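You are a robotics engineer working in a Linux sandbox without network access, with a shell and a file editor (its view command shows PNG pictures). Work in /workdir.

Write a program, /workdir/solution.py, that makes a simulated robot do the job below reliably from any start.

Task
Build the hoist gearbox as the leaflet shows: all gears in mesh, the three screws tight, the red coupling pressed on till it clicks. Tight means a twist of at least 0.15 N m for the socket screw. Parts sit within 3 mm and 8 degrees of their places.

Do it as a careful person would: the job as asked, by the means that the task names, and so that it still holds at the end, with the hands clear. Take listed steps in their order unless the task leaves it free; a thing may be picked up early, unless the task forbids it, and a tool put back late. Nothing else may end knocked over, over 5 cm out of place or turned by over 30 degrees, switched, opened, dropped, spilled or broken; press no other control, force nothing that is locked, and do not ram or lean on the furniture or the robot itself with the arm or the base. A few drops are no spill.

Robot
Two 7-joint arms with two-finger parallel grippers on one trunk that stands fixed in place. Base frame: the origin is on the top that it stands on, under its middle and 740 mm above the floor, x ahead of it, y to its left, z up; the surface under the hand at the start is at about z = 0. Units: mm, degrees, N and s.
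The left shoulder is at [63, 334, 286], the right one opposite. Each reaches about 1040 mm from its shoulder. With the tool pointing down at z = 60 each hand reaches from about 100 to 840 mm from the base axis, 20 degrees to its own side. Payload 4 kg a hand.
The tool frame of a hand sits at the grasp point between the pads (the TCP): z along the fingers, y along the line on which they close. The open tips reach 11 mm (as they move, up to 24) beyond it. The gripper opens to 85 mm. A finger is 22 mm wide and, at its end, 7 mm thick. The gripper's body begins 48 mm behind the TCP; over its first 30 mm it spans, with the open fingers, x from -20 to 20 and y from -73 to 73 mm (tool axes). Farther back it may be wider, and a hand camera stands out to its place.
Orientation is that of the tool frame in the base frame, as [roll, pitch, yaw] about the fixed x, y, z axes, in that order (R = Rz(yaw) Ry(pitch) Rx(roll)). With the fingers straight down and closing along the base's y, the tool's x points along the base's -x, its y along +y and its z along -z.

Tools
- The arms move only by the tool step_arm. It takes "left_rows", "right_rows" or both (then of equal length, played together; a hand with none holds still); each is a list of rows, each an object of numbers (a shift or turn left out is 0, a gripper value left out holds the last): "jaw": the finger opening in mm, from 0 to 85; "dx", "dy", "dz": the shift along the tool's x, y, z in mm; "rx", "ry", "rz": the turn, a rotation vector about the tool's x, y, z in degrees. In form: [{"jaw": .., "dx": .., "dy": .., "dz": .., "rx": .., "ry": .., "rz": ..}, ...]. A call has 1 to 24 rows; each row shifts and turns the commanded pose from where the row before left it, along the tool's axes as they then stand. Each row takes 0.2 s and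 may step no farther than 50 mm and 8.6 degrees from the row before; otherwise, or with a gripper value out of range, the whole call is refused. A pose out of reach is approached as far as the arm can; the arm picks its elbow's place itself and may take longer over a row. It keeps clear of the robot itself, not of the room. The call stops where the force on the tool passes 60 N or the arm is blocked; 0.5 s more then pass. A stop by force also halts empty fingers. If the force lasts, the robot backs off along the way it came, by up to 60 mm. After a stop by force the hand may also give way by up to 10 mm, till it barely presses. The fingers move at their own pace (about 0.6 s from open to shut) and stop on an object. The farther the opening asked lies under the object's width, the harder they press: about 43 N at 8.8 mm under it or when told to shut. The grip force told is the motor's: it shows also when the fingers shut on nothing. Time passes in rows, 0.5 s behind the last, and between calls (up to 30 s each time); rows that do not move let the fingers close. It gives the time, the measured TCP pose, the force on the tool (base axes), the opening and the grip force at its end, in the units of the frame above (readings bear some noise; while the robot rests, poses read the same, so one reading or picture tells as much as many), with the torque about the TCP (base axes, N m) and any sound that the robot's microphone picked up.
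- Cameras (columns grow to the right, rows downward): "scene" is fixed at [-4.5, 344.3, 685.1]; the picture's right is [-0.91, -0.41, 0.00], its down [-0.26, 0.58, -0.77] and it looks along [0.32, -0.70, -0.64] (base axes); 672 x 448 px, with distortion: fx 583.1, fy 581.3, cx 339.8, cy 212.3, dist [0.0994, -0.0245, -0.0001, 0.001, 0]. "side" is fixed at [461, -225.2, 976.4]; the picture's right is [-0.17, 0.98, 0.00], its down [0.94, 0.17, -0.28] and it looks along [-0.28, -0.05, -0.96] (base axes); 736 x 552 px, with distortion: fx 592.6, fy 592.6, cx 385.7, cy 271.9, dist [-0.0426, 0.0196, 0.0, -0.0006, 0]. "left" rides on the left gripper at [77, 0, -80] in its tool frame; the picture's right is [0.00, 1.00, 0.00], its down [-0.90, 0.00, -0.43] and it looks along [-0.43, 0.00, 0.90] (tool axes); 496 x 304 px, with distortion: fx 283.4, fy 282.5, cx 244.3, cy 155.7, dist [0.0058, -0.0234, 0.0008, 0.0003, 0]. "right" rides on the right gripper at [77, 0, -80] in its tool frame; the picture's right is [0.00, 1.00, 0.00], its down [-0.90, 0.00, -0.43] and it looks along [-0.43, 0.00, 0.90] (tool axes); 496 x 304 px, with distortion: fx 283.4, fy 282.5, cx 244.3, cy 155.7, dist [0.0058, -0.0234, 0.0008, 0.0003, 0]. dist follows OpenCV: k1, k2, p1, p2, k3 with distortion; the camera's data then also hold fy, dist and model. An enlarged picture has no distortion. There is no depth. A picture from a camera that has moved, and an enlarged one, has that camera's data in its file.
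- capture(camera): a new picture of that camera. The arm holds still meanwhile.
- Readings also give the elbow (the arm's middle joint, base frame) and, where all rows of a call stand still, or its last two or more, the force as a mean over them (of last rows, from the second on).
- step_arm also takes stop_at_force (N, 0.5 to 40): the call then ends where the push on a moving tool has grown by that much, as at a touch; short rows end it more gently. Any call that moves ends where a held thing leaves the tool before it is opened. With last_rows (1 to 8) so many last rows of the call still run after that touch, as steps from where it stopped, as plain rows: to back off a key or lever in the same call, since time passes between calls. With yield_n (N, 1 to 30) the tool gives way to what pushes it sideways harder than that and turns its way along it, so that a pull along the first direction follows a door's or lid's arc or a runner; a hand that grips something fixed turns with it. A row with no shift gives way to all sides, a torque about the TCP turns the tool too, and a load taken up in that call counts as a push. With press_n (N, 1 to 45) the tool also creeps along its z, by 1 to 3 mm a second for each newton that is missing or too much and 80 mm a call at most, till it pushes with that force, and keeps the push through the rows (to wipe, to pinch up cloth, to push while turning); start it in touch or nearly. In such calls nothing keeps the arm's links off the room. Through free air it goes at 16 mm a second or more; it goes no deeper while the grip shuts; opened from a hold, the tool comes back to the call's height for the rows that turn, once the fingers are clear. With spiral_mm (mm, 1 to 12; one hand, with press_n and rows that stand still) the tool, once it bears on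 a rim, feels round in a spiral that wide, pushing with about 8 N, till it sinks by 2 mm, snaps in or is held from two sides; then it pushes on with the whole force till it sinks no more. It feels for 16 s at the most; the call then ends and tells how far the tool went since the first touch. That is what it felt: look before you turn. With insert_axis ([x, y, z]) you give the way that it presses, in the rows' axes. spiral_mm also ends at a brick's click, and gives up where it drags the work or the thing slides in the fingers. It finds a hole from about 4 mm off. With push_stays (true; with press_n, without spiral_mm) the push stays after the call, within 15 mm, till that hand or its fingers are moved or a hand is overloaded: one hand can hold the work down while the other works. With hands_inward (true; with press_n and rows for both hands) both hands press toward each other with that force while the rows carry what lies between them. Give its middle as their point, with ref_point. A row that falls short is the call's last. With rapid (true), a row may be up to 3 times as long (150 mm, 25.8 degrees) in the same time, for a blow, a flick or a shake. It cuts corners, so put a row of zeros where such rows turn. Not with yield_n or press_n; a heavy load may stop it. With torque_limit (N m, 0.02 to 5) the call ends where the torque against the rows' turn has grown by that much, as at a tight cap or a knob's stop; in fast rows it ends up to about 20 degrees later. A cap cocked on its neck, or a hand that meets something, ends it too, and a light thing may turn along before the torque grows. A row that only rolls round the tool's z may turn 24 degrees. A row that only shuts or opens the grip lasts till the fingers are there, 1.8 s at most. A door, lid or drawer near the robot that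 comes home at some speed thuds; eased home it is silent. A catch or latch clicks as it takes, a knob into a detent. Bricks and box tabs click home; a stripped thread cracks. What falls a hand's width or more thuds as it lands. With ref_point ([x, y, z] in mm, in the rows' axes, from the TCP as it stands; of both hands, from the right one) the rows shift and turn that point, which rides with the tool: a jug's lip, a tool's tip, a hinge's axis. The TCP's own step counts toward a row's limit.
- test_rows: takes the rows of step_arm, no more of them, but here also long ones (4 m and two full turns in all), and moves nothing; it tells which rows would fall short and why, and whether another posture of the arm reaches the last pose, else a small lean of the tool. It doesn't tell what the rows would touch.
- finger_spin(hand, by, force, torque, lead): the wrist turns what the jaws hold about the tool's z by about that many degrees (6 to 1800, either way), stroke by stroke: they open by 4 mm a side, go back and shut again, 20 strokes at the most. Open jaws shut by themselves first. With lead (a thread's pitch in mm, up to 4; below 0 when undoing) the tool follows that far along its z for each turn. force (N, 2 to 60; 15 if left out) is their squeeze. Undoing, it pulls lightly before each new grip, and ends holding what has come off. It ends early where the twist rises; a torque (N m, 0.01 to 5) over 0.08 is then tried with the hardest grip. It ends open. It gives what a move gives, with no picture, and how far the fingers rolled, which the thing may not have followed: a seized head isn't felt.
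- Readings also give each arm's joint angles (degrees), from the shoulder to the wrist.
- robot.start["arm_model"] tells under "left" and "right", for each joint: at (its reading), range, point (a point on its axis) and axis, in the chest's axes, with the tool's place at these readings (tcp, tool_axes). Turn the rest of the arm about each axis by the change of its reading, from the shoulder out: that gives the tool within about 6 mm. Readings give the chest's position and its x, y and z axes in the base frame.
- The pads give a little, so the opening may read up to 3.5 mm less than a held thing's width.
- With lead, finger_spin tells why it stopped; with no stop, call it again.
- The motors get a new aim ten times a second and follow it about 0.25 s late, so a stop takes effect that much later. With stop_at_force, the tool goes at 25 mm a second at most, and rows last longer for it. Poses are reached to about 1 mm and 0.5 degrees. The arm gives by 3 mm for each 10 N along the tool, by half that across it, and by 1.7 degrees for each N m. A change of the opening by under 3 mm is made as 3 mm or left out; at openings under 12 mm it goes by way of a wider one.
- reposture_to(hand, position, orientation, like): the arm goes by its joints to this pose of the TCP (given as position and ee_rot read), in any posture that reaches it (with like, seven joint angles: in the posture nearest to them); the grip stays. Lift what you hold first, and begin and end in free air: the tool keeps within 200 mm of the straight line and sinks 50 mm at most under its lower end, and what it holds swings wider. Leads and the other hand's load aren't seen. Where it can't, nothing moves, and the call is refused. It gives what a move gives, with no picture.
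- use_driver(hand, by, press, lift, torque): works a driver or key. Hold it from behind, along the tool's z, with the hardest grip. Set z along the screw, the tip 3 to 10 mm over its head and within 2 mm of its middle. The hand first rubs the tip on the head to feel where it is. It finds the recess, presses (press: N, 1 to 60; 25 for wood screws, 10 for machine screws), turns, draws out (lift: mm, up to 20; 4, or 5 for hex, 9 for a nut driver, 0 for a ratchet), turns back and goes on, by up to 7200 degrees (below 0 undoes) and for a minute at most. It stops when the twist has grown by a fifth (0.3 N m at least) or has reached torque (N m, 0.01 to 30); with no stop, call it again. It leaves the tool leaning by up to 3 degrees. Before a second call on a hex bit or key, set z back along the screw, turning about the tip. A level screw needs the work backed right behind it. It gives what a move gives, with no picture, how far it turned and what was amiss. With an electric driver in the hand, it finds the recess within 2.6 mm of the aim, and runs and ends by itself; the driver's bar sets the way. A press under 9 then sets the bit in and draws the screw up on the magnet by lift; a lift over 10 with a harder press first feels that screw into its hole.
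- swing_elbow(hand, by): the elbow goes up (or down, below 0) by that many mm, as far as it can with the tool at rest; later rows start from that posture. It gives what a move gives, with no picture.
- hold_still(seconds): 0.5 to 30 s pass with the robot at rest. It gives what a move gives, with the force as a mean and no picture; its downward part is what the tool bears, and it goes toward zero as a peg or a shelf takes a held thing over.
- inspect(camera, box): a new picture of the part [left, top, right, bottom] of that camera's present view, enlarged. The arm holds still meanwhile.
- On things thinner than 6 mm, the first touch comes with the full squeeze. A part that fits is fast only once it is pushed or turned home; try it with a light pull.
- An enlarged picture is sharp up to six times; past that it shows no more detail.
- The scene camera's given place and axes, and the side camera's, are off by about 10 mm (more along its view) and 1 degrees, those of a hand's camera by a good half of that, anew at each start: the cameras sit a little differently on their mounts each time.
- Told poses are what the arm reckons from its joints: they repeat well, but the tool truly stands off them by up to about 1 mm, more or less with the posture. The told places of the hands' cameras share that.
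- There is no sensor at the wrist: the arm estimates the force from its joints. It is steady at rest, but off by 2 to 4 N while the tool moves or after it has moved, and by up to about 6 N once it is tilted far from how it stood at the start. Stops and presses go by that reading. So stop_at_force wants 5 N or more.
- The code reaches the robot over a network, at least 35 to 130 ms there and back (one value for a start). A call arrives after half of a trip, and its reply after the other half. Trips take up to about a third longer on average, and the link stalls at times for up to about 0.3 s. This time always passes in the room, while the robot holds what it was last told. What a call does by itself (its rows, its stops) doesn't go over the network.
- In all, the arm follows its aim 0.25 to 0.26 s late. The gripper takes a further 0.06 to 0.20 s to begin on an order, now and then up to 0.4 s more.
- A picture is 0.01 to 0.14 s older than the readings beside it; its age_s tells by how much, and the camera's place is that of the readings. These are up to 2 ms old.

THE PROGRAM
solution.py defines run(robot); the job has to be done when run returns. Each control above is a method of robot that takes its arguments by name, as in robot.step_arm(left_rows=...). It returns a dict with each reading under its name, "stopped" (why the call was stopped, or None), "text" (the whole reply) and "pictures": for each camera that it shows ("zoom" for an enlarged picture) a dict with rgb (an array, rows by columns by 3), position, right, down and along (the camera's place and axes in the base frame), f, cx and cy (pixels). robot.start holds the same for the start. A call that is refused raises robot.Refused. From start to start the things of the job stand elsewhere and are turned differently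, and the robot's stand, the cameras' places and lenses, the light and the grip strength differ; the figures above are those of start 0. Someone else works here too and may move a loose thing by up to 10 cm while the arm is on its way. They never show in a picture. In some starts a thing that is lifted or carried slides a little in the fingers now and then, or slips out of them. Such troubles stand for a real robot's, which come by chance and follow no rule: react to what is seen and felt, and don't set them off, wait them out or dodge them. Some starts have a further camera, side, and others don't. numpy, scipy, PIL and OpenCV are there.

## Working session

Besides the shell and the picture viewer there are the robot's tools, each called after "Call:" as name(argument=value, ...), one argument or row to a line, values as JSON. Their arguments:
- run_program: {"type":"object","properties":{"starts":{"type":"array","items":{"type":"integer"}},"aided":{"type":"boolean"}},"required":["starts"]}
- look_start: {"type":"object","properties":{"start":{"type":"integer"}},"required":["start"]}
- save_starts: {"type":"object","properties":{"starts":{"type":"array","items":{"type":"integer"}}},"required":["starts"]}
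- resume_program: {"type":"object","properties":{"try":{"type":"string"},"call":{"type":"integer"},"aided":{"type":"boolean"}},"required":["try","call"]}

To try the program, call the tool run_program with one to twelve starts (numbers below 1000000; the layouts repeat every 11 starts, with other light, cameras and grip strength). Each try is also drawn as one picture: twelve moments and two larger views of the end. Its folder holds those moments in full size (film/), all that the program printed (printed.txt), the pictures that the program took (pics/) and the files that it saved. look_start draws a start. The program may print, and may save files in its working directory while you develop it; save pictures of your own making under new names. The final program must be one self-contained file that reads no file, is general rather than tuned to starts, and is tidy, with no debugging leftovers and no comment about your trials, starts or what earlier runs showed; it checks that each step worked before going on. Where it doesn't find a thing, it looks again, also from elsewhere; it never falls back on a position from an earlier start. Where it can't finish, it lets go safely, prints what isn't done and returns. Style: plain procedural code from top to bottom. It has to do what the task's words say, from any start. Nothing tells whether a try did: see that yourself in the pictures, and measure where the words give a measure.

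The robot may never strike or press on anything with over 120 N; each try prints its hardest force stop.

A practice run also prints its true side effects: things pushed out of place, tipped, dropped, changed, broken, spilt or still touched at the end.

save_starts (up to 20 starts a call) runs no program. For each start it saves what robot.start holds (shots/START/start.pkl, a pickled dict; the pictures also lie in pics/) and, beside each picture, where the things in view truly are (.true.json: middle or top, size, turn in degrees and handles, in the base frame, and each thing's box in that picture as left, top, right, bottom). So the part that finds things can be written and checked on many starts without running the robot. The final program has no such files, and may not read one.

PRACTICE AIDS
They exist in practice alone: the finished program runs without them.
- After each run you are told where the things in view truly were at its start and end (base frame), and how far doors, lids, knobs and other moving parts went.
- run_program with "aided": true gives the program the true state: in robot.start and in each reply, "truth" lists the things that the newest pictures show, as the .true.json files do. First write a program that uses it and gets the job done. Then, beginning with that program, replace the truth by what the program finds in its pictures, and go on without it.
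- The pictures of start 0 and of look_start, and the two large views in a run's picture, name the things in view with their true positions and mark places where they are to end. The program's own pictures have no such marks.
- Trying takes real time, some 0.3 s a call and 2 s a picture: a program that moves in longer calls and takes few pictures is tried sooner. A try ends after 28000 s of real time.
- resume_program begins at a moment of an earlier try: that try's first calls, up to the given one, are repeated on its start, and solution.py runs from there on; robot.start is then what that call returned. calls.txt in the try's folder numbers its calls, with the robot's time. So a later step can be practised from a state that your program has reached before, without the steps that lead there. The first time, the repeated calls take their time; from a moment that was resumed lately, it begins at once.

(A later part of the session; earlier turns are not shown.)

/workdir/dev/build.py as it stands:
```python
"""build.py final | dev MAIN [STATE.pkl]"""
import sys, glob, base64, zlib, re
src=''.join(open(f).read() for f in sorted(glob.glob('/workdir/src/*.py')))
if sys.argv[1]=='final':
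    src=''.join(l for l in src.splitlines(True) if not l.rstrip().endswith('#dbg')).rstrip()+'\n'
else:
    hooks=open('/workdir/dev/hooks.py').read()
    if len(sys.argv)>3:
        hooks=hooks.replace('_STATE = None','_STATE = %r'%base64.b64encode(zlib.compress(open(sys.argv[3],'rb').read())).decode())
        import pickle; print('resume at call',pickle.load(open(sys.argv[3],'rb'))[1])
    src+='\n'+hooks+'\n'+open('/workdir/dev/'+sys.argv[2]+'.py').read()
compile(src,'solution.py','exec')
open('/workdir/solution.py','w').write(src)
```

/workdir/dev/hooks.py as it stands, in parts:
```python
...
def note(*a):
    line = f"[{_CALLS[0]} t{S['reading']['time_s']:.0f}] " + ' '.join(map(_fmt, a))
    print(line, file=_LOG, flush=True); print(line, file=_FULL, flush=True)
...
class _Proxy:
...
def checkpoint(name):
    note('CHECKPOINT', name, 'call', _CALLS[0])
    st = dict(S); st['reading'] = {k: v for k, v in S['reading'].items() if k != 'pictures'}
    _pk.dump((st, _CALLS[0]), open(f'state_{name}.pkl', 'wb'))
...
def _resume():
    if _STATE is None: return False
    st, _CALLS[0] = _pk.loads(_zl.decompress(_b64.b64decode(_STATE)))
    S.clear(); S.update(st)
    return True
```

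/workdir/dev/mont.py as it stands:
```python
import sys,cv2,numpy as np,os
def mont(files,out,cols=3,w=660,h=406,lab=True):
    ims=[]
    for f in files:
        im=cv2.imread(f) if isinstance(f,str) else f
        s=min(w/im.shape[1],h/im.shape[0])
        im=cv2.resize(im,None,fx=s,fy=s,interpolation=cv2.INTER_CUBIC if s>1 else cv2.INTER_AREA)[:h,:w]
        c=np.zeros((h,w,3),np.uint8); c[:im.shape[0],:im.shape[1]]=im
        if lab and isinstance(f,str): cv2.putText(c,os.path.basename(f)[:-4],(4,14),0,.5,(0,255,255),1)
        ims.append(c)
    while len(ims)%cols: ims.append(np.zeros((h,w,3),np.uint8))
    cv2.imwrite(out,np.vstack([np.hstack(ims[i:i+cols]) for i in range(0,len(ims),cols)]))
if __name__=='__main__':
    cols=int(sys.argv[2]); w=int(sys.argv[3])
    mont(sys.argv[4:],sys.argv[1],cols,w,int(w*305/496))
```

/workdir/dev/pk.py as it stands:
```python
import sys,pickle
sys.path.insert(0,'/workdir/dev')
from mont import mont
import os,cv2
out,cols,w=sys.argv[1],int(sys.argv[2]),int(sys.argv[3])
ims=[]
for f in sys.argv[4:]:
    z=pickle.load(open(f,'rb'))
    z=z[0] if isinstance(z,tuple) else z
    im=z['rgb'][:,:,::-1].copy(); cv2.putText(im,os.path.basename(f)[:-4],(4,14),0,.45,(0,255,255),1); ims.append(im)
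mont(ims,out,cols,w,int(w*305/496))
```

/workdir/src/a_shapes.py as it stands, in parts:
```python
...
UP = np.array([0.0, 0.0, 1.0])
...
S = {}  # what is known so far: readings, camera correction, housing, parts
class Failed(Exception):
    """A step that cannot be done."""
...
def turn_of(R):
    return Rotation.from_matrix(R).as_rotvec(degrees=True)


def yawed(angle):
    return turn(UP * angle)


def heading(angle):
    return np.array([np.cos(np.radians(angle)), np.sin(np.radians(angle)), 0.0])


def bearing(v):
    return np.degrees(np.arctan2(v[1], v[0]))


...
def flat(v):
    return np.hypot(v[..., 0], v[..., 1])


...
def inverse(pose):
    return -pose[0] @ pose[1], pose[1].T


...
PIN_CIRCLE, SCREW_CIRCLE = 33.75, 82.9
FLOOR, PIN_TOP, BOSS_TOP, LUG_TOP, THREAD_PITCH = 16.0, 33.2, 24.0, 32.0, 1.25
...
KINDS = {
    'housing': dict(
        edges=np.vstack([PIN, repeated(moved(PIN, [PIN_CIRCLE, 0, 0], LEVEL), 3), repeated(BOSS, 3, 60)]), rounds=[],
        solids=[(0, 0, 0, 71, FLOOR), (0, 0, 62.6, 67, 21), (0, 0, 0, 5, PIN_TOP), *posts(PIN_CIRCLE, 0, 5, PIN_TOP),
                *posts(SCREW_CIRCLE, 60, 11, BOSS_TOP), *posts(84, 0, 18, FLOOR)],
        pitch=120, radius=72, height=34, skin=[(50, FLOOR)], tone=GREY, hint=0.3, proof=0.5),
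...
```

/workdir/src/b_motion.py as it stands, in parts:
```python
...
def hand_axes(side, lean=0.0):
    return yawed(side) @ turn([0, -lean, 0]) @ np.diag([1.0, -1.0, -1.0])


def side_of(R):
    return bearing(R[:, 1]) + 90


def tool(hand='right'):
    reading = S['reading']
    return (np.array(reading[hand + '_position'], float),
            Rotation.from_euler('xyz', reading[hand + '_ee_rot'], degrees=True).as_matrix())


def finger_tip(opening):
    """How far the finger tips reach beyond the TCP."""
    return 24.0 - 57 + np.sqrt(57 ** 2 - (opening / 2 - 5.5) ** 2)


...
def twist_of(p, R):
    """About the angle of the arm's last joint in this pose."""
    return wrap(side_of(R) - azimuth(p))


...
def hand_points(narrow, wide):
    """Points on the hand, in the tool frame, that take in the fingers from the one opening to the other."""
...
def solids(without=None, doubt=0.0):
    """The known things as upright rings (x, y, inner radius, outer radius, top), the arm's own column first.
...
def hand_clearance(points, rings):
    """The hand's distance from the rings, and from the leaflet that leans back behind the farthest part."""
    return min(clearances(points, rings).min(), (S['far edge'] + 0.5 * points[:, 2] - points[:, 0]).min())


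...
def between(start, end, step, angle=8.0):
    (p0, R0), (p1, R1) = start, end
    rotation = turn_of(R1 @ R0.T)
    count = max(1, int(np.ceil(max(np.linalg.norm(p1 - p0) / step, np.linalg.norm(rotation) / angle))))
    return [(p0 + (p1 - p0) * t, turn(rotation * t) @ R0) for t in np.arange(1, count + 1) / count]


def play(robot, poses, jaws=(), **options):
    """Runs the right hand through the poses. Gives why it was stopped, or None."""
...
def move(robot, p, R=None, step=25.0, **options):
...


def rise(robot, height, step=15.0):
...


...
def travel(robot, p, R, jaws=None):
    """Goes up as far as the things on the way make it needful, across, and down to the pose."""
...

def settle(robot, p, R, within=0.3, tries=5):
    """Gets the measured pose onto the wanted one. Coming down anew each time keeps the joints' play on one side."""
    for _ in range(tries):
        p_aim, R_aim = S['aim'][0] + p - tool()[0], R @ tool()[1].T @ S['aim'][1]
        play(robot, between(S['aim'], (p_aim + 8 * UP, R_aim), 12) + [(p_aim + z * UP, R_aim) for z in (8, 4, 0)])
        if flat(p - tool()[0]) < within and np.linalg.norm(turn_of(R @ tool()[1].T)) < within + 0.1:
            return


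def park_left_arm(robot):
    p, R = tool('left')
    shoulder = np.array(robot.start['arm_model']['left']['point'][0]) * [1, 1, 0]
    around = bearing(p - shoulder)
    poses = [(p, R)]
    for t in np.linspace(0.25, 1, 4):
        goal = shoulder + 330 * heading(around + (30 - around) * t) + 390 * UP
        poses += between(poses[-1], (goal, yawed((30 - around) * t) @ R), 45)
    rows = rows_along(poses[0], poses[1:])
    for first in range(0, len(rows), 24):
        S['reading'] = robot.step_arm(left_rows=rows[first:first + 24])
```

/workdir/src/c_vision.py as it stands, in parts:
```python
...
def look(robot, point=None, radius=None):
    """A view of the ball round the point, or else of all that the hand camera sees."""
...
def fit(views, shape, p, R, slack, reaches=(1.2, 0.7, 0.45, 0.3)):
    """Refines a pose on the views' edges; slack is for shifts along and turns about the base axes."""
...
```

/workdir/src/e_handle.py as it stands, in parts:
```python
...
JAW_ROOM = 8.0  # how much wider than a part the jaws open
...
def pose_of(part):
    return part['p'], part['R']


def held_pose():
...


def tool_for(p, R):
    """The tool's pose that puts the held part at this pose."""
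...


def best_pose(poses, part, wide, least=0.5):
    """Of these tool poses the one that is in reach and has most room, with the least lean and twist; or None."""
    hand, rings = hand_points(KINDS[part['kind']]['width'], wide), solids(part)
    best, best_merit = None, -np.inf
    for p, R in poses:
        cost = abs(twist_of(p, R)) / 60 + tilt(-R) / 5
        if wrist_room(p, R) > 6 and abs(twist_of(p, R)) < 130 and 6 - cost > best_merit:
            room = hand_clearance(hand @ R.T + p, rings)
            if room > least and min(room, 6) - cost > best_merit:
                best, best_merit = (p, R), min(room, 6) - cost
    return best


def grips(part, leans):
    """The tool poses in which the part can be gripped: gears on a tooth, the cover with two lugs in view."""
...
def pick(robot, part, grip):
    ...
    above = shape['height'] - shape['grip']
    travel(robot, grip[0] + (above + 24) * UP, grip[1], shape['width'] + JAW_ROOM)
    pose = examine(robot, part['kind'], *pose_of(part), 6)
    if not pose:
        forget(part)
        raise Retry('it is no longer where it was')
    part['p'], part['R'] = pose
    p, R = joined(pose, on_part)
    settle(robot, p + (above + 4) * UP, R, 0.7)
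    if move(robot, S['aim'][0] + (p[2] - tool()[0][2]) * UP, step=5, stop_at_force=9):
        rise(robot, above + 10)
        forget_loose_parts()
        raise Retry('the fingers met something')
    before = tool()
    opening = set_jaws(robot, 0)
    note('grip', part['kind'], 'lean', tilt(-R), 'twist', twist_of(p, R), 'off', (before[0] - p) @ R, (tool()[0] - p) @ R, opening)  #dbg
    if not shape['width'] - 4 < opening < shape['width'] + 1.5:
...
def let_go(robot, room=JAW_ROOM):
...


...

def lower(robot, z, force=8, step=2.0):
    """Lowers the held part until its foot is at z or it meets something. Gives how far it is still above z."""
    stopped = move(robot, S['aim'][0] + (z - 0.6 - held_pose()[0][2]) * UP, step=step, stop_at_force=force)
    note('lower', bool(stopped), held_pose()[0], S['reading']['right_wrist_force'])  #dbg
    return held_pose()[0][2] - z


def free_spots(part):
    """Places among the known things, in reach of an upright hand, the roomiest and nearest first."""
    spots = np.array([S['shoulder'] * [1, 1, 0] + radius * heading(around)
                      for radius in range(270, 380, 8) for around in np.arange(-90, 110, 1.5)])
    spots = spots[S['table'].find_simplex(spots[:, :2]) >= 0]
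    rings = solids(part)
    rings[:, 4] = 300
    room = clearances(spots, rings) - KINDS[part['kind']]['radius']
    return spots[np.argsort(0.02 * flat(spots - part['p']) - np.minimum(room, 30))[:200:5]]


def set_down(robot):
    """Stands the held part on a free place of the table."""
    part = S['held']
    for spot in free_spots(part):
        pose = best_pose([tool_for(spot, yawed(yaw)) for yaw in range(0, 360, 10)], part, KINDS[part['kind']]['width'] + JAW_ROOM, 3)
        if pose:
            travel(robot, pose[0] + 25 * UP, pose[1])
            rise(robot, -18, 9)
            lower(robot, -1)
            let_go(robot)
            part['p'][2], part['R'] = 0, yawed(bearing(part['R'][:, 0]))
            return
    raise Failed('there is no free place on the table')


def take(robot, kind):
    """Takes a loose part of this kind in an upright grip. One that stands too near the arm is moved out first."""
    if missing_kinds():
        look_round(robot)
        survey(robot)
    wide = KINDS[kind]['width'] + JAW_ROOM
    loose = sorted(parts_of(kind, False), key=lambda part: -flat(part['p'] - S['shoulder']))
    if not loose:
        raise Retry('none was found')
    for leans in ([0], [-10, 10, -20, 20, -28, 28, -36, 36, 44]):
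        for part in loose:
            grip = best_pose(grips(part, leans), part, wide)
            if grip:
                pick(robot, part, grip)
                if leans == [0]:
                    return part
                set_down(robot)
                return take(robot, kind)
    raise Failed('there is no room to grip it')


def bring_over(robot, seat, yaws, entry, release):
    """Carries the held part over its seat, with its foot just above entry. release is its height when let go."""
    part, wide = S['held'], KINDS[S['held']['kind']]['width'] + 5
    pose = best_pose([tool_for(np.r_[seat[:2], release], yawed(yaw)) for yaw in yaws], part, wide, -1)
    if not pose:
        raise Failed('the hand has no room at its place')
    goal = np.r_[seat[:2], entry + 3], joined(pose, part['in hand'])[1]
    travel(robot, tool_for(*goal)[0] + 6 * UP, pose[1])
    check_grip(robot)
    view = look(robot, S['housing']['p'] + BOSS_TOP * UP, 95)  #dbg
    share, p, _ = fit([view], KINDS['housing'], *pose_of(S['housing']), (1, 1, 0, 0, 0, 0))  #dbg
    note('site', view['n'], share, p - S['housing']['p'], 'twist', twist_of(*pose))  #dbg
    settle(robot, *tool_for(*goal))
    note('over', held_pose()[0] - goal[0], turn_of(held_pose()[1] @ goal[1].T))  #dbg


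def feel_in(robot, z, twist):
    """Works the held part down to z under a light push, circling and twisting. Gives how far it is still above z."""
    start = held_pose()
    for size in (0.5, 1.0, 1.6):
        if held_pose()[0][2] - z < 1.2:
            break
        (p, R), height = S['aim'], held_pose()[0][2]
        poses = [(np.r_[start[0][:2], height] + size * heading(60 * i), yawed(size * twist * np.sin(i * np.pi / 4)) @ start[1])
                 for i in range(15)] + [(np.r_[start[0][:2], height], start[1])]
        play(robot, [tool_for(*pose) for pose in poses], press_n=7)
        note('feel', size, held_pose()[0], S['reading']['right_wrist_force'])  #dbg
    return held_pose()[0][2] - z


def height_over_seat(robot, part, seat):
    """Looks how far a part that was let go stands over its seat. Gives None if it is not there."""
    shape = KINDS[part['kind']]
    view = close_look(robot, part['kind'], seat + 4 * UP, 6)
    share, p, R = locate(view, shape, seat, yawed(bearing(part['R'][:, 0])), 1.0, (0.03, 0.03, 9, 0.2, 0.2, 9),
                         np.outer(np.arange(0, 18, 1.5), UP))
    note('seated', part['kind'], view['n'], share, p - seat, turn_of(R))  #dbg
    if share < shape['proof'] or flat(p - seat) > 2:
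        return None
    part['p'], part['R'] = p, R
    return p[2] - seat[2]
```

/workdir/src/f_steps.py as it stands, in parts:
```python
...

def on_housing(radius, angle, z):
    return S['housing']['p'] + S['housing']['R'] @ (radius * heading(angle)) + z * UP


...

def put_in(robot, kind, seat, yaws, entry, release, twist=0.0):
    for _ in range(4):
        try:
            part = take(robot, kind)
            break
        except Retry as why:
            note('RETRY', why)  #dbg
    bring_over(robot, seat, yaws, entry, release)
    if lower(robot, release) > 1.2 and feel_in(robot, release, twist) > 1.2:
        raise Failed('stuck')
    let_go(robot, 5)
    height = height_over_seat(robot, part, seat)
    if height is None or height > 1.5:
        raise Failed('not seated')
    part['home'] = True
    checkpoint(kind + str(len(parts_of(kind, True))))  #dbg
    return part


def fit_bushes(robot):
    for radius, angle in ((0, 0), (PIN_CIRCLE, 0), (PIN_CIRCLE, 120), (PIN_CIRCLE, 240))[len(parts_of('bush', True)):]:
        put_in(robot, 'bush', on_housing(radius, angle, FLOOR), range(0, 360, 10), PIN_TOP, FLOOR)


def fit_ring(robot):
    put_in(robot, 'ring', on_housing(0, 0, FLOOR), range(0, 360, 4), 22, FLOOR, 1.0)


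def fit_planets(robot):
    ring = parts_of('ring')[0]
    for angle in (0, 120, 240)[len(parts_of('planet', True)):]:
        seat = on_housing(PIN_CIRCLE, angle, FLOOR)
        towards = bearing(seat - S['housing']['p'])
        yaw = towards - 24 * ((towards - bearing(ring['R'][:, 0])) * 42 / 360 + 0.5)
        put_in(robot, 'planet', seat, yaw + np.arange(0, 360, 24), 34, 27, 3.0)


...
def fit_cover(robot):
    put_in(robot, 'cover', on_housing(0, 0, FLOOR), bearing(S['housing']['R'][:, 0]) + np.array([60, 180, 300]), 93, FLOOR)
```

```bash
cd /workdir && python3 - <<'E'
s=open('src/b_motion.py').read()
i=s.index('def settle'); j=s.index('def park_left_arm')
s=s[:i]+'''def settle(robot, p, R, point, within):
    """Comes down to the pose, and anew until this point of the tool frame is measured near enough to its place."""
    R_aim, wanted, lags = R @ tool()[1].T @ S['aim'][1], p + R @ point, []
    for _ in range(5):
        lags.append(S['aim'][0] - tool()[0] + (S['aim'][1] - tool()[1]) @ point)
        p_aim = wanted + np.mean(lags[1:] or lags, 0) - R_aim @ point
        play(robot, between(S['aim'], (p_aim + 6 * UP, R_aim), 12) + [(p_aim + z * UP, R_aim) for z in (6, 3, 0)])
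        if flat(wanted - tool()[0] - tool()[1] @ point) < within:
            return


'''+s[j:]
open('src/b_motion.py','w').write(s)
s=open('src/e_handle.py').read()
s=s.replace("settle(robot, p + (above + 4) * UP, R, 0.7)","settle(robot, p + (above + 4) * UP, R, inverse(on_part)[0], 0.8)")
s=s.replace("settle(robot, *tool_for(*goal))","settle(robot, *tool_for(*goal), part['in hand'][0], 0.35)")
s=s.replace('''def best_pose(poses, part, wide, least=0.5):
    """Of these tool poses the one that is in reach and has most room, with the least lean and twist; or None."""
    hand, rings = hand_points(KINDS[part['kind']]['width'], wide), solids(part)
''','''def best_pose(poses, part, room=JAW_ROOM, least=0.5, opening=None):
    """Of these tool poses the one that is in reach and has most room, with the least lean and twist; or None."""
    opening = KINDS[part['kind']]['width'] if opening is None else opening
    hand, rings = hand_points(opening, opening + room), solids(part)
''')
s=s.replace("""            room = hand_clearance(hand @ R.T + p, rings)
            if room > least and min(room, 6) - cost > best_merit:
                best, best_merit = (p, R), min(room, 6) - cost""","""            gap = hand_clearance(hand @ R.T + p, rings)
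            if gap > least and min(gap, 6) - cost > best_merit:
                best, best_merit = (p, R), min(gap, 6) - cost""")
s=s.replace("part, KINDS[part['kind']]['width'] + JAW_ROOM, 3)","part, least=3)")
s=s.replace("    wide = KINDS[kind]['width'] + JAW_ROOM\n","").replace("best_pose(grips(part, leans), part, wide)","best_pose(grips(part, leans), part)")
s=s.replace("    part, wide = S['held'], KINDS[S['held']['kind']]['width'] + 5\n","    part = S['held']\n").replace("part, wide, -1)","part, 5, -1)")
s=s.rstrip()+'''


def press_down(robot, part, top, opening, force):
    """Pushes on the part with the finger tips; top is the place of its top face once it is home."""
    pose = best_pose([(top + finger_tip(opening) * UP, hand_axes(side)) for side in range(0, 360, 10)], part, 0, -1, opening)
    if not pose:
        raise Failed('the fingers have no room to press on it')
    (p, R), above = pose, part['p'][2] + KINDS[part['kind']]['height'] - top[2]
    travel(robot, p + (above + 12) * UP, R, opening)
    settle(robot, p + (above + 3) * UP, R, np.zeros(3), 0.7)
    stopped = move(robot, S['aim'][0] - (above + 4 + 0.3 * force) * UP, step=2.5, stop_at_force=force)
    note('press', bool(stopped), tool()[0] - p, S['reading']['right_wrist_force'])  #dbg
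    rise(robot, above + 25)


'''
open('src/e_handle.py','w').write(s)
s=open('src/f_steps.py').read()
s=s.replace("""    if height is None or height > 1.5:
""","""    for force in (12, 35):
        if height is not None and height > 1.2 and kind in PRESS:
            press_down(robot, part, seat + KINDS[kind]['height'] * UP, PRESS[kind], force)
            height = height_over_seat(robot, part, seat)
    if height is None or height > 1.5:
""").replace("def on_housing","PRESS = {'bush': 12, 'planet': 19, 'sun': 0, 'cover': 20}\n\n\ndef on_housing")
open('src/f_steps.py','w').write(s)
E
python3 dev/build.py dev t_steps runs/012_start0/state_ring1.pkl
```

```text
resume at call 179
```

Call:
resume_program(
  try="runs/012_start0",
  call=179,
)

```text
start 0: the program ran to its end; ended at 501 s after 126 calls; force stops 0; side effects: gb sun is still touched; picture: runs/014_start0/film.png
truly, at the start (base frame, mm): bronze bush middle [171.0, -205.0, 8.0], turned -59.0 degrees; bronze bush middle [225.0, -207.0, 8.0], turned -126.0 degrees; bronze bush middle [214.0, -304.0, 8.0], turned -116.0 degrees; bronze bush middle [222.0, -260.0, 8.0], turned -102.0 degrees; planet gear middle [136.0, -145.0, 8.0], turned -75.0 degrees; planet gear middle [135.0, -263.0, 8.0], turned -94.0 degrees; planet gear middle [179.0, -367.0, 8.0], turned -65.0 degrees; sun gear shaft middle [210.0, -486.0, 38.0], turned -81.0 degrees; ring gear middle [371.0, -463.0, 9.0], turned -82.0 degrees; gearbox cover middle [384.0, -280.0, 27.0], turned -30.0 degrees; socket screw middle [395.0, -35.0, 22.0], turned -90.0 degrees; socket screw middle [395.0, -75.0, 22.0], turned -90.0 degrees; socket screw middle [395.0, -115.0, 22.0], turned -90.0 degrees; drive coupling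 middle [266.0, -501.0, 15.0], turned -87.0 degrees; leaflet middle [584.0, -215.0, 133.0], turned -90.0 degrees; hex key middle [455.0, -75.0, 13.0], turned -90.0 degrees
truly, at the end (base frame, mm): bronze bush middle [238.0, -60.0, 24.0], turned -28.0 degrees; bronze bush middle [255.0, -90.0, 24.0], turned -136.0 degrees; bronze bush middle [238.0, -119.0, 24.0], turned -87.0 degrees; bronze bush middle [289.0, -90.0, 24.0], turned -80.0 degrees; planet gear middle [289.0, -90.0, 24.0], turned -101.0 degrees; planet gear middle [238.0, -120.0, 24.0], turned -100.0 degrees; planet gear middle [238.0, -60.0, 24.0], turned 19.0 degrees; sun gear shaft middle [255.0, -90.0, 64.0], turned 7.0 degrees; ring gear middle [255.0, -89.0, 25.0], turned -2.0 degrees; gearbox cover middle [384.0, -280.0, 27.0], turned -30.0 degrees; socket screw middle [395.0, -35.0, 22.0], turned -90.0 degrees; socket screw middle [395.0, -75.0, 22.0], turned -90.0 degrees; socket screw middle [395.0, -115.0, 22.0], turned -90.0 degrees; drive coupling middle [266.0, -501.0, 15.0], turned -87.0 degrees; hex key middle [455.0, -75.0, 13.0], turned -90.0 degrees; thrust washer middle [420.0, 145.0, 12.0], turned -90.0 degrees
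it_sun
    put_in(robot, 'sun', on_housing(0, 0, FLOOR), yaw + np.arange(0, 360, 30), PIN_TOP, FLOOR, 4.0)
    ~~~~~~^^^^^^^^^^^^^^^^^^^^^^^^^^^^^^^^^^^^^^^^^^^^^^^^^^^^^^^^^^^^^^^^^^^^^^^^^^^^^^^^^^^^^^^^^
  File "solution.py", line 945, in put_in
    raise Failed('stuck')
<run_path>.Failed: stuck

197.2519187927246 8.699458043
```

```bash
cd /workdir && grep -v "examine" runs/014_start0/log.txt | tail -62
```

```text
[184 t295] grip planet lean 10.00 twist -4.76 off [ 0.17 -0.77  0.2 ] [ 0.22 -0.82 -0.01] 41.60
[189 t306] lower False [ 320.13 -399.81   -0.31] [-1.2, 0.8, 3.6]
[196 t315] grip planet lean 0.00 twist 0.76 off [ 0.   -0.5  -0.02] [-0.24 -0.64  0.18] 41.60
[199 t321] in hand planet 2 0.98 [-0.26 -0.04  0.04] [ 0.    0.03 -0.16]
[200 t321] site 3 0.60 [-0.11  0.12  0.  ] twist -9.83
[201 t323] over [-0.26 -0.06  0.08] [ 0.   -0.16 -0.13]
[202 t325] lower False [288.03 -90.29  26.48] [-0.8, 0.9, -1.3]
[205 t327] seated planet 4 1.00 [0.4  0.11 0.09] [  0.12  -0.14 -28.95]
[205 t327] CHECKPOINT planet1 call 205
[211 t338] grip planet lean 28.00 twist -5.32 off [ 0.16 -0.86 -0.01] [ 0.12 -0.86 -0.09] 41.60
[215 t346] lower False [ 318.51 -406.83   -0.2 ] [-1.9, 0.9, 5.2]
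[223 t357] grip planet lean 0.00 twist -3.56 off [-0.26 -0.26 -0.06] [ 0.19  0.11 -0.26] 41.60
[227 t365] in hand planet 7 1.00 [ 0.25  0.   -0.14] [-0.   -0.05  0.02]
[228 t365] site 8 0.46 [ 0.26 -0.1   0.  ] twist 4.48
[231 t369] over [-0.07  0.13  0.01] [-0.05 -0.2   0.13]
[232 t371] lower True [237.35 -60.55  30.41] [-1.2, 1.4, -1.3]
[233 t375] feel 0.50 [237.96 -60.4   28.41] [1.6, 0.6, 5.2]
[234 t379] feel 1.00 [237.7  -60.46  28.21] [0.4, -0.7, 5.5]
[235 t383] feel 1.60 [237.59 -60.5   27.81] [-1.3, -0.2, 6.0]
[238 t386] seated planet 9 0.97 [ 0.01  0.28 12.2 ] [ 0.22 -0.1  90.7 ]
[242 t393] press True [ 0.68  0.68 12.34] [-0.9, 2.3, 1.4]
[244 t394] seated planet 10 0.95 [ 0.6  -0.59 10.77] [-0.19 -0.1  90.88]
[248 t402] press False [0.88 0.28 0.14] [-1.9, -4.4, 32.6]
[250 t403] seated planet 11 1.00 [ 0.6   0.01 -0.35] [ 0.08 -0.03 90.78]
[250 t403] CHECKPOINT planet2 call 250
[256 t413] grip planet lean 36.00 twist 2.08 off [ 0.56 -0.53 -0.18] [ 0.38 -0.67 -0.18] 41.60
[260 t422] lower True [ 319.89 -400.24    0.25] [-2.2, 1.0, 2.3]
[267 t432] grip planet lean 0.00 twist -3.08 off [ 0.65 -0.26 -0.29] [ 0.74  0.02 -0.19] 41.60
[270 t438] in hand planet 14 1.00 [-0.6  -0.18  0.  ] [ 0.02 -0.01  0.06]
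[271 t438] site 15 0.72 [-0.25 -0.18  0.  ] twist -13.24
[272 t440] over [-0.13 -0.11  0.15] [-0.07 -0.04  0.08]
[273 t442] lower True [ 237.78 -119.94   29.85] [-1.7, 0.5, 0.3]
[274 t446] feel 0.50 [ 237.28 -119.64   27.55] [-1.5, 0.9, 4.2]
[277 t449] seated planet 16 1.00 [-0.05 -0.61  0.07] [ 0.27  0.   -5.08]
[277 t449] CHECKPOINT planet3 call 277
[277 t449] sun phases [-1.65  1.17  0.46]
[283 t460] grip sun lean 10.00 twist -4.82 off [-0.76 -0.09  0.34] [-0.39 -0.13 -0.02] 14.00
[287 t466] lower False [ 304.31 -445.86   -0.42] [-1.4, 2.4, 1.3]
[294 t476] grip sun lean 0.00 twist -4.37 off [ 0.39 -0.54  0.11] [ 0.13 -0.39  0.31] 14.00
[297 t482] in hand sun 19 0.89 [0.46 0.32 0.15] [ 0.03 -0.11  0.15]
[298 t482] site 20 0.70 [-0.09  0.22  0.  ] twist -14.39
[301 t487] over [-0.13 -0.17  0.08] [-0.5  -0.11 -0.02]
[302 t489] lower True [254.11 -90.55  28.08] [-0.9, 1.5, -0.4]
[303 t493] feel 0.50 [254.33 -89.92  27.48] [0.3, 1.0, 4.0]
[304 t497] feel 1.00 [254.04 -90.17  26.08] [-0.2, 1.0, 4.9]
[305 t500] feel 1.60 [254.12 -90.4   25.58] [0.4, 1.5, 3.4]
```

```bash
cd /workdir && grep -E "#(23[1-5]|24[12]|24[78]|30[1-5]) " runs/014_start0/full.txt | cut -c1-420 | sed 's/the force on the tool changed by as much as was asked; the commanded pose now lies on the row.s line, as far along as the tool got//'; python3 dev/pk.py v/m.png 4 496 runs/014_start0/v0{07,09,10,11,16,18,19,20}.pkl
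```

```text
   #231 [237.2, -61.0, 67.0] [179.8, -0.2, 61.2] F[-0.3, 1.2, -1.5] T[-0.4, 0.13, -0.09] o41.6 g43.0 j[66, 27, 12, 129, -13, 25, 18]  
   #232 [237.2, -60.6, 60.4] [179.8, -0.2, 61.2] F[-1.2, 1.4, -1.3] T[-0.4, -0.19, -0.08] o41.6 g43.1 j[66, 28, 13, 129, -14, 24, 19] {'stop_at_force': 8} stopped in row 6 (right hand): 
   #233 [237.9, -60.5, 58.4] [180.0, -0.2, 60.9] F[1.6, 0.6, 5.2] T[-0.29, 0.18, -0.01] o41.6 g42.6 j[65, 28, 12, 129, -14, 24, 19] {'press_n': 7} 
   #234 [237.5, -60.6, 58.2] [179.8, -0.4, 61.3] F[0.4, -0.7, 5.5] T[0.04, 0.07, -0.04] o41.6 g42.8 j[65, 28, 12, 129, -14, 23, 19] {'press_n': 7} 
   #235 [237.4, -60.4, 57.8] [179.6, 0.0, 61.1] F[-1.3, -0.2, 6.0] T[-0.2, -0.46, -0.04] o41.6 g42.9 j[66, 28, 11, 129, -13, 24, 17] {'press_n': 7} 
   #241 [237.8, -60.6, 71.6] [179.9, 0.0, 110.2] F[-0.3, 1.5, -0.2] T[-0.17, 0.1, -0.04] o18.9 g0.0 j[55, 26, -2, 128, 2, 26, 51]  
   #242 [238.1, -60.4, 68.2] [179.9, 0.0, 110.2] F[-0.9, 2.3, 1.4] T[-0.16, 0.08, 0.03] o18.9 g0.0 j[55, 27, -2, 128, 2, 25, 51] {'stop_at_force': 12} stopped in row 4 (right hand): 
   #247 [237.7, -61.2, 69.4] [179.9, 0.0, 109.7] F[0.9, 0.7, 0.4] T[-0.22, 0.11, -0.05] o18.9 g0.1 j[54, 26, -3, 128, 3, 26, 50]  
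   #248 [238.3, -60.8, 56.0] [-179.9, -0.1, 109.6] F[-1.9, -4.4, 32.6] T[-0.15, -0.09, -0.06] o19.2 g2.4 j[54, 29, -3, 128, 3, 23, 50] {'stop_at_force': 35} 
   #301 [253.7, -90.1, 112.1] [179.8, 0.0, 36.6] F[-0.7, 1.6, 0.2] T[-0.27, -0.11, -0.07] o14.0 g42.3 j[66, 19, 19, 128, -11, 34, -2]  
   #302 [253.6, -90.2, 103.9] [179.8, 0.0, 36.7] F[-0.9, 1.5, -0.4] T[-0.24, -0.28, 0.1] o14.0 g42.9 j[66, 20, 19, 129, -12, 32, -2] {'stop_at_force': 8} stopped in row 7 (right hand): 
   #303 [253.5, -89.8, 103.3] [179.8, -0.3, 36.4] F[0.3, 1.0, 4.0] T[-0.24, -0.17, 0.11] o14.0 g42.9 j[66, 20, 18, 129, -12, 32, -2] {'press_n': 7} 
   #304 [253.5, -90.0, 101.9] [179.9, -0.1, 36.5] F[-0.2, 1.0, 4.9] T[0.23, -0.09, 0.02] o14.0 g43.0 j[65, 20, 17, 129, -11, 32, -2] {'press_n': 7} 
   #305 [253.9, -90.0, 101.4] [179.9, 0.2, 36.9] F[0.4, 1.5, 3.4] T[0.0, -0.18, 0.02] o14.0 g42.9 j[64, 21, 16, 129, -11, 32, -2] {'press_n': 7} 
```

View /workdir/v/m.png

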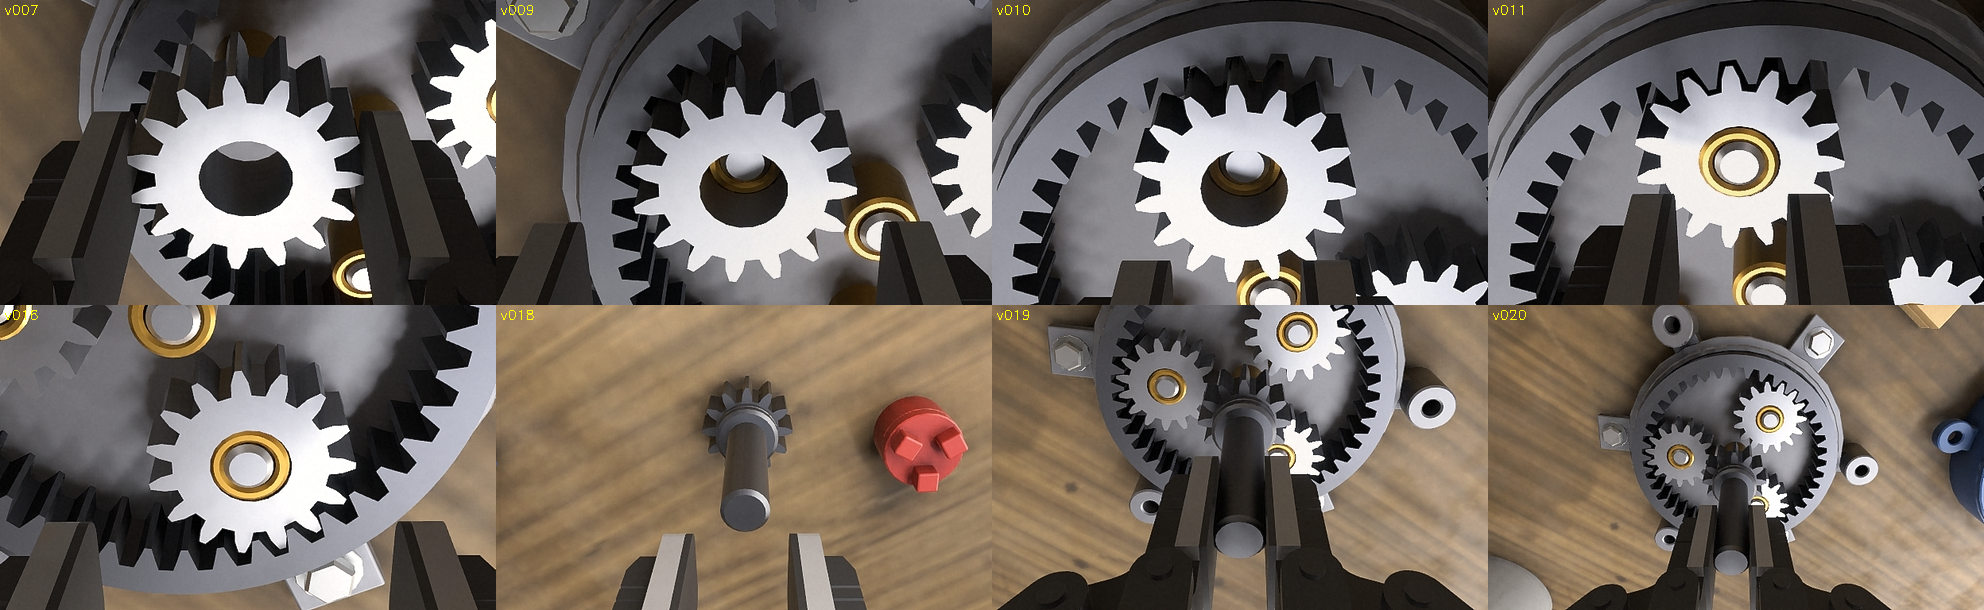

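```bash
cd /workdir && python3 - <<'E'
s=open('src/e_handle.py').read()
i=s.index('def lower'); j=s.index('def free_spots')
s=s[:i]+'''def push(robot, depth, force):
    """Goes down by the depth, or until the push has grown to the force, and eases off. Gives whether it was stopped."""
    stopped = move(robot, S['aim'][0] - depth * UP, step=2.5, stop_at_force=force)
    note('push', force, bool(stopped), held_pose()[0] if S['held'] else tool()[0], S['reading']['right_wrist_force'])  #dbg
    if tool()[0][2] - S['aim'][0][2] > 1.5:
        rise(robot, tool()[0][2] - S['aim'][0][2] - 0.5)
    return bool(stopped)


def foot_height():
    return held_pose()[0][2]


'''+s[j:]
s=s.replace("""            lower(robot, -1)
""","""            push(robot, foot_height() + 1.5, 8)
""")
i=s.index('def feel_in'); j=s.index('def height_over_seat')
s=s[:i]+'''def wiggle(robot, goal, size, twist, force):
    """Circles and twists the held part about its goal under a steady push."""
    p = np.r_[goal[0][:2], foot_height()]
    poses = [(p + size * heading(60 * i), yawed(twist * np.sin(i * np.pi / 4)) @ goal[1]) for i in range(15)]
    play(robot, [tool_for(*pose) for pose in poses + [(p, goal[1])]], press_n=force)
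    note('wiggle', size, held_pose()[0], S['reading']['right_wrist_force'])  #dbg


def work_in(robot, goal, bite, release, twist, force):
    """Lowers the held part to release: gently, feeling for the way in, and with the force once it is below bite."""
    push(robot, foot_height() - release + 0.6, 8)
    for size in (0.5, 1.0, 1.5, 2.0):
        if foot_height() > bite:
            wiggle(robot, goal, size, size * twist, 7)
    for _ in range(2):
        if release + 1.2 < foot_height() <= bite:
            push(robot, foot_height() - release + 0.3 * force, force)
        if release + 1.2 < foot_height() <= bite:
            wiggle(robot, goal, 0.5, 0.5 * twist, force / 2)
    return foot_height() <= bite


'''+s[j:]
s=s.replace("""    note('over', held_pose()[0] - goal[0], turn_of(held_pose()[1] @ goal[1].T))  #dbg
""","""    note('over', held_pose()[0] - goal[0], turn_of(held_pose()[1] @ goal[1].T))  #dbg
    return goal
""")
s=s.replace("""    stopped = move(robot, S['aim'][0] - (above + 4 + 0.3 * force) * UP, step=2.5, stop_at_force=force)
    note('press', bool(stopped), tool()[0] - p, S['reading']['right_wrist_force'])  #dbg
""","""    push(robot, above + 4 + 0.3 * force, force)
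""")
s=s.replace("""    view = look(robot, S['housing']['p'] + BOSS_TOP * UP, 95)  #dbg
    share, p, _ = fit([view], KINDS['housing'], *pose_of(S['housing']), (1, 1, 0, 0, 0, 0))  #dbg
    note('site', view['n'], share, p - S['housing']['p'], 'twist', twist_of(*pose))  #dbg
""","")
open('src/e_handle.py','w').write(s)
s=open('src/f_steps.py').read()
s=s.replace("def put_in(robot, kind, seat, yaws, entry, release, twist=0.0):","def put_in(robot, kind, seat, yaws, entry, bite, release, twist=0.0, force=30):")
s=s.replace("""    bring_over(robot, seat, yaws, entry, release)
    if lower(robot, release) > 1.2 and feel_in(robot, release, twist) > 1.2:
""","""    goal = bring_over(robot, seat, yaws, entry, release)
    if not work_in(robot, goal, bite, release, twist, force):
""")
s=s.replace("PIN_TOP, FLOOR)","PIN_TOP, 30, FLOOR)").replace("22, FLOOR, 1.0","22, 19, FLOOR, 1.0").replace("34, 27, 3.0","34, 30.5, 27, 3.0, 18").replace("PIN_TOP, FLOOR, 4.0","PIN_TOP, 30, FLOOR, 4.0").replace("93, FLOOR)","93, 19, FLOOR, 0.5)").replace("(12, 35)","(35, 40)")
open('src/f_steps.py','w').write(s)
E
python3 dev/build.py dev t_steps runs/014_start0/state_planet3.pkl
```

```text
resume at call 277
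```

Call:
resume_program(
  try="runs/014_start0",
  call=277,
)

```text
start 0: the program ran to its end; ended at 548 s after 45 calls; force stops 0; side effects: none; picture: runs/015_start0/film.png
truly, at the start (base frame, mm): bronze bush middle [171.0, -205.0, 8.0], turned -59.0 degrees; bronze bush middle [225.0, -207.0, 8.0], turned -126.0 degrees; bronze bush middle [214.0, -304.0, 8.0], turned -116.0 degrees; bronze bush middle [222.0, -260.0, 8.0], turned -102.0 degrees; planet gear middle [136.0, -145.0, 8.0], turned -75.0 degrees; planet gear middle [135.0, -263.0, 8.0], turned -94.0 degrees; planet gear middle [179.0, -367.0, 8.0], turned -65.0 degrees; sun gear shaft middle [210.0, -486.0, 38.0], turned -81.0 degrees; ring gear middle [371.0, -463.0, 9.0], turned -82.0 degrees; gearbox cover middle [384.0, -280.0, 27.0], turned -30.0 degrees; socket screw middle [395.0, -35.0, 22.0], turned -90.0 degrees; socket screw middle [395.0, -75.0, 22.0], turned -90.0 degrees; socket screw middle [395.0, -115.0, 22.0], turned -90.0 degrees; drive coupling middle [266.0, -501.0, 15.0], turned -87.0 degrees; leaflet middle [584.0, -215.0, 133.0], turned -90.0 degrees; hex key middle [455.0, -75.0, 13.0], turned -90.0 degrees
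truly, at the end (base frame, mm): bronze bush middle [238.0, -61.0, 24.0], turned -29.0 degrees; bronze bush middle [255.0, -90.0, 24.0], turned -136.0 degrees; bronze bush middle [238.0, -119.0, 24.0], turned -88.0 degrees; bronze bush middle [289.0, -90.0, 24.0], turned -81.0 degrees; planet gear middle [289.0, -90.0, 24.0], turned -101.0 degrees; planet gear middle [238.0, -120.0, 24.0], turned -101.0 degrees; planet gear middle [238.0, -61.0, 24.0], turned 19.0 degrees; sun gear shaft middle [255.0, -90.0, 54.0], turned 6.0 degrees; ring gear middle [255.0, -89.0, 25.0], turned -2.0 degrees; gearbox cover middle [244.0, -90.0, 43.0], turned -90.0 degrees; socket screw middle [395.0, -35.0, 22.0], turned -90.0 degrees; socket screw middle [395.0, -75.0, 22.0], turned -90.0 degrees; socket screw middle [395.0, -115.0, 22.0], turned -90.0 degrees; drive coupling middle [266.0, -501.0, 15.0], turned -87.0 degrees; hex key middle [455.0, -75.0, 13.0], turned -90.0 degrees; thrust washer middle [420.0, 145.0, 12.0], turned -90.0 degrees
244.09473586082458 147.157964447
```

```bash
cd /workdir && cat runs/015_start0/log.txt | tail -62;  python3 dev/pk.py v/m.png 4 496 $(ls runs/015_start0/v*.pkl | tail -4)
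```

```text
[277 t449] sun phases [-1.65  1.17  0.46]
[279 t452] examine sun 0 0.87 [ 209.29 -485.24   -0.46] 8.95 True
[282 t458] grip sun lean 10.00 twist -4.83 off [-0.27  0.23  0.93] [-0.61 -0.17  0.89] 14.00
[286 t464] push 8 False [ 303.74 -446.28   -0.66] [-1.6, 1.8, 2.3]
[291 t469] examine sun 1 0.92 [ 303.75 -446.25   -0.25] 30.59 True
[294 t474] grip sun lean 0.00 twist -3.88 off [-0.34 -0.1   0.13] [-0.34 -0.1   0.03] 14.00
[297 t480] in hand sun 2 0.89 [-0.34 -0.25 -0.06] [0.2  0.06 0.19]
[299 t484] over [0.12 0.31 0.51] [-0.01 -0.33  0.24]
[300 t486] push 8 True [254.36 -90.47  27.61] [-0.3, 0.6, -0.3]
[301 t488] push 30 False [254.83 -89.38  15.61] [-3.0, -0.8, 22.5]
[305 t492] seated sun 3 0.81 [0.45 0.05 0.18] [ 0.05  0.04 96.5 ]
[305 t492] CHECKPOINT sun1 call 305
[307 t502] examine cover 4 0.79 [ 389.29 -270.38   -0.38] 0.21 True
[310 t517] grip cover lean 0.00 twist 49.98 off [ 0.43 -0.   -0.13] [ 0.25 -0.13 -0.13] 38.10
[313 t523] in hand cover 5 0.82 [ 0.69  0.1  -0.18] [-0.1   0.33 -0.01]
[314 t534] over [ 0.1  -0.02 -0.1 ] [-0.    0.07  0.03]
[316 t542] push 8 False [254.74 -90.6   16.8 ] [0.1, 1.6, -2.8]
[318 t545] push 30 False [254.74 -90.5   15.6 ] [-2.3, -2.4, 21.9]
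[322 t548] seated cover 6 0.74 [ 0.01  0.01 -0.67] [  0.    -0.09 -60.17]
[322 t548] CHECKPOINT cover1 call 322
```

View /workdir/v/m.png

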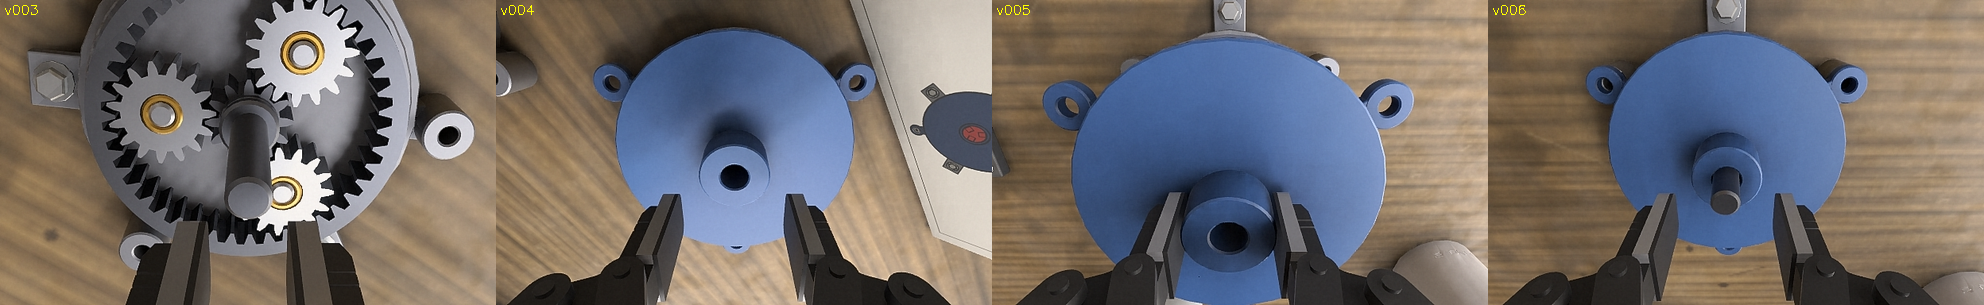

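```bash
cd /workdir && cat > dev/t_screw.py <<'E'
def run(robot):
    robot = _Proxy(robot); t = _time.time()
    try:
        _resume()
        seat = on_housing(SCREW_CIRCLE, 60, FLOOR)
        out = bearing(seat - S['housing']['p'])
        part = take(robot, 'screw')
        off = bearing(held_pose()[1][:, 0]) - side_of(tool()[1])
        goal = bring_over(robot, seat, [out + off], LUG_TOP, 24)
        push(robot, foot_height() - 20, 8)
        checkpoint('screw_in')
        look(robot, seat + 24 * UP, 30)
        def at(angle, z):
            return tool_for(np.r_[seat[:2], z], yawed(out + off + angle))
        def arc(a, b, z0, z1, n):
            return [at(a + (b - a) * i / n, z0 + (z1 - z0) * i / n) for i in range(1, n + 1)]
        z = foot_height() - 1.0
        play(robot, arc(0, -25, z, z, 4))
        for k in range(14):
            z1 = z - 50 / 360 * 1.25
            poses = [at(-25, z)] + arc(-25, 25, z, z, 7) + [at(25, z)] * 2 + arc(25, -25, z, z1, 7) + [at(-25, z1)]
            S['held'], held = S['held'], None
            play(robot, poses, [17] + [None] * 8 + [0])
            z = z1
            note('stroke', k, z, held_pose()[0], S['reading']['right_wrist_force'], S['reading']['right_torque'], S['reading']['right_opening'])
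            if k % 4 == 1: look(robot, seat + 24 * UP, 20)
        let_go(robot, 4)
        height_over_seat(robot, part, seat)
    except Exception:
        print(_tb.format_exc()[-300:])
    print(_time.time() - t, _time.process_time())
E
python3 dev/build.py dev t_screw runs/015_start0/state_cover1.pkl
```

```text
resume at call 322
```

Call:
resume_program(
  try="runs/015_start0",
  call=322,
)

```text
start 0: the program ran to its end; ended at 640 s after 35 calls; force stops 0; side effects: none; picture: runs/016_start0/film.png
truly, at the start (base frame, mm): bronze bush middle [171.0, -205.0, 8.0], turned -59.0 degrees; bronze bush middle [225.0, -207.0, 8.0], turned -126.0 degrees; bronze bush middle [214.0, -304.0, 8.0], turned -116.0 degrees; bronze bush middle [222.0, -260.0, 8.0], turned -102.0 degrees; planet gear middle [136.0, -145.0, 8.0], turned -75.0 degrees; planet gear middle [135.0, -263.0, 8.0], turned -94.0 degrees; planet gear middle [179.0, -367.0, 8.0], turned -65.0 degrees; sun gear shaft middle [210.0, -486.0, 38.0], turned -81.0 degrees; ring gear middle [371.0, -463.0, 9.0], turned -82.0 degrees; gearbox cover middle [384.0, -280.0, 27.0], turned -30.0 degrees; socket screw middle [395.0, -35.0, 22.0], turned -90.0 degrees; socket screw middle [395.0, -75.0, 22.0], turned -90.0 degrees; socket screw middle [395.0, -115.0, 22.0], turned -90.0 degrees; drive coupling middle [266.0, -501.0, 15.0], turned -87.0 degrees; leaflet middle [584.0, -215.0, 133.0], turned -90.0 degrees; hex key middle [455.0, -75.0, 13.0], turned -90.0 degrees
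truly, at the end (base frame, mm): bronze bush middle [255.0, -90.0, 24.0], turned -136.0 degrees; bronze bush middle [289.0, -90.0, 24.0], turned -81.0 degrees; planet gear middle [289.0, -90.0, 24.0], turned -101.0 degrees; planet gear middle [238.0, -120.0, 24.0], turned -101.0 degrees; sun gear shaft middle [255.0, -90.0, 54.0], turned 6.0 degrees; ring gear middle [255.0, -89.0, 25.0], turned -2.0 degrees; gearbox cover middle [244.0, -90.0, 43.0], turned -90.0 degrees; socket screw middle [297.0, -18.0, 33.0], turned -114.0 degrees; socket screw middle [395.0, -75.0, 22.0], turned -90.0 degrees; socket screw middle [395.0, -115.0, 22.0], turned -90.0 degrees; drive coupling middle [266.0, -501.0, 15.0], turned -87.0 degrees; hex key middle [455.0, -75.0, 13.0], turned -90.0 degrees; thrust washer middle [420.0, 145.0, 12.0], turned -90.0 degrees; grease seal middle [420.0, 215.0, 15.0], turned -90.0 degrees; leaflet middle [584.0, -215.0, 133.0], turned -90.0 degrees; wheel nut middle [260.0, 315.0, 12.0], turned -90.0 degrees
106.74841690063477 0.798852231
```

```bash
cd /workdir && cat runs/016_start0/log.txt | tail -62;  python3 dev/pk.py v/m.png 4 496 $(ls runs/016_start0/v*.pkl | tail -8)
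```

```text
[324 t551] examine screw 0 0.91 [394.19 -35.36  10.08] 0.01 True
[328 t556] grip screw lean 0.00 twist -1.36 off [ 0.63 -1.01  0.37] [ 0.85 -0.96  0.17] 12.70
[331 t560] in hand screw 1 0.95 [ 0.64 -0.01 -0.  ] [-0.02  0.13  0.  ]
[333 t563] over [ 0.34 -0.03 -0.42] [ 0.05 -0.17  0.11]
[334 t565] push 8 True [296.02 -18.45  23.78] [-0.9, 0.3, 0.2]
[334 t565] CHECKPOINT screw_in call 334
[337 t572] stroke 0 22.61 [295.92 -18.22  22.48] [-0.1, 0.9, 0.0] [-0.26, -0.22, -0.01] 13.20
[338 t577] stroke 1 22.43 [295.97 -18.19  22.78] [-0.3, 1.7, -0.1] [-0.25, -0.05, -0.22] 12.70
[340 t582] stroke 2 22.26 [295.89 -18.16  22.69] [0.3, 1.7, 1.8] [0.0, -0.1, -0.09] 12.70
[341 t587] stroke 3 22.09 [296.36 -18.    23.87] [0.5, 1.7, 2.2] [0.02, -0.37, -0.09] 11.60
[342 t592] stroke 4 21.91 [296.27 -17.97  23.57] [0.7, 2.2, 3.1] [-0.19, -0.14, 0.0] 11.60
[343 t597] stroke 5 21.74 [296.36 -18.06  23.07] [0.0, 3.4, 0.1] [-0.07, -0.18, -0.14] 11.60
[345 t602] stroke 6 21.57 [296.42 -17.99  23.37] [3.2, 3.2, 0.2] [-0.38, 0.11, 0.03] 11.60
[346 t607] stroke 7 21.39 [296.14 -18.21  23.28] [-1.2, 3.9, 0.8] [-0.1, -0.22, -0.16] 11.60
[347 t612] stroke 8 21.22 [296.48 -18.18  22.27] [-0.1, 4.1, 2.1] [-0.27, -0.12, -0.12] 12.40
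[348 t617] stroke 9 21.05 [295.78 -18.8   22.52] [-2.4, 0.8, 0.0] [-0.19, -0.24, -0.04] 12.70
[350 t622] stroke 10 20.87 [295.9  -18.7   22.71] [-1.6, 1.3, 1.1] [-0.25, -0.21, -0.22] 13.20
[351 t627] stroke 11 20.70 [296.79 -17.98  22.46] [0.1, 4.2, 0.2] [-0.19, -0.24, -0.25] 12.70
[352 t632] stroke 12 20.53 [296.41 -18.31  22.58] [-2.1, 2.2, 0.7] [-0.01, -0.21, -0.12] 11.60
[353 t637] stroke 13 20.35 [296.37 -18.4   22.48] [-1.6, 3.4, -0.9] [-0.23, -0.33, 0.1] 11.60
[357 t640] seated screw 7 0.80 [-0.68 -0.83  3.01] [-0.17 -0.09 -4.69]
```

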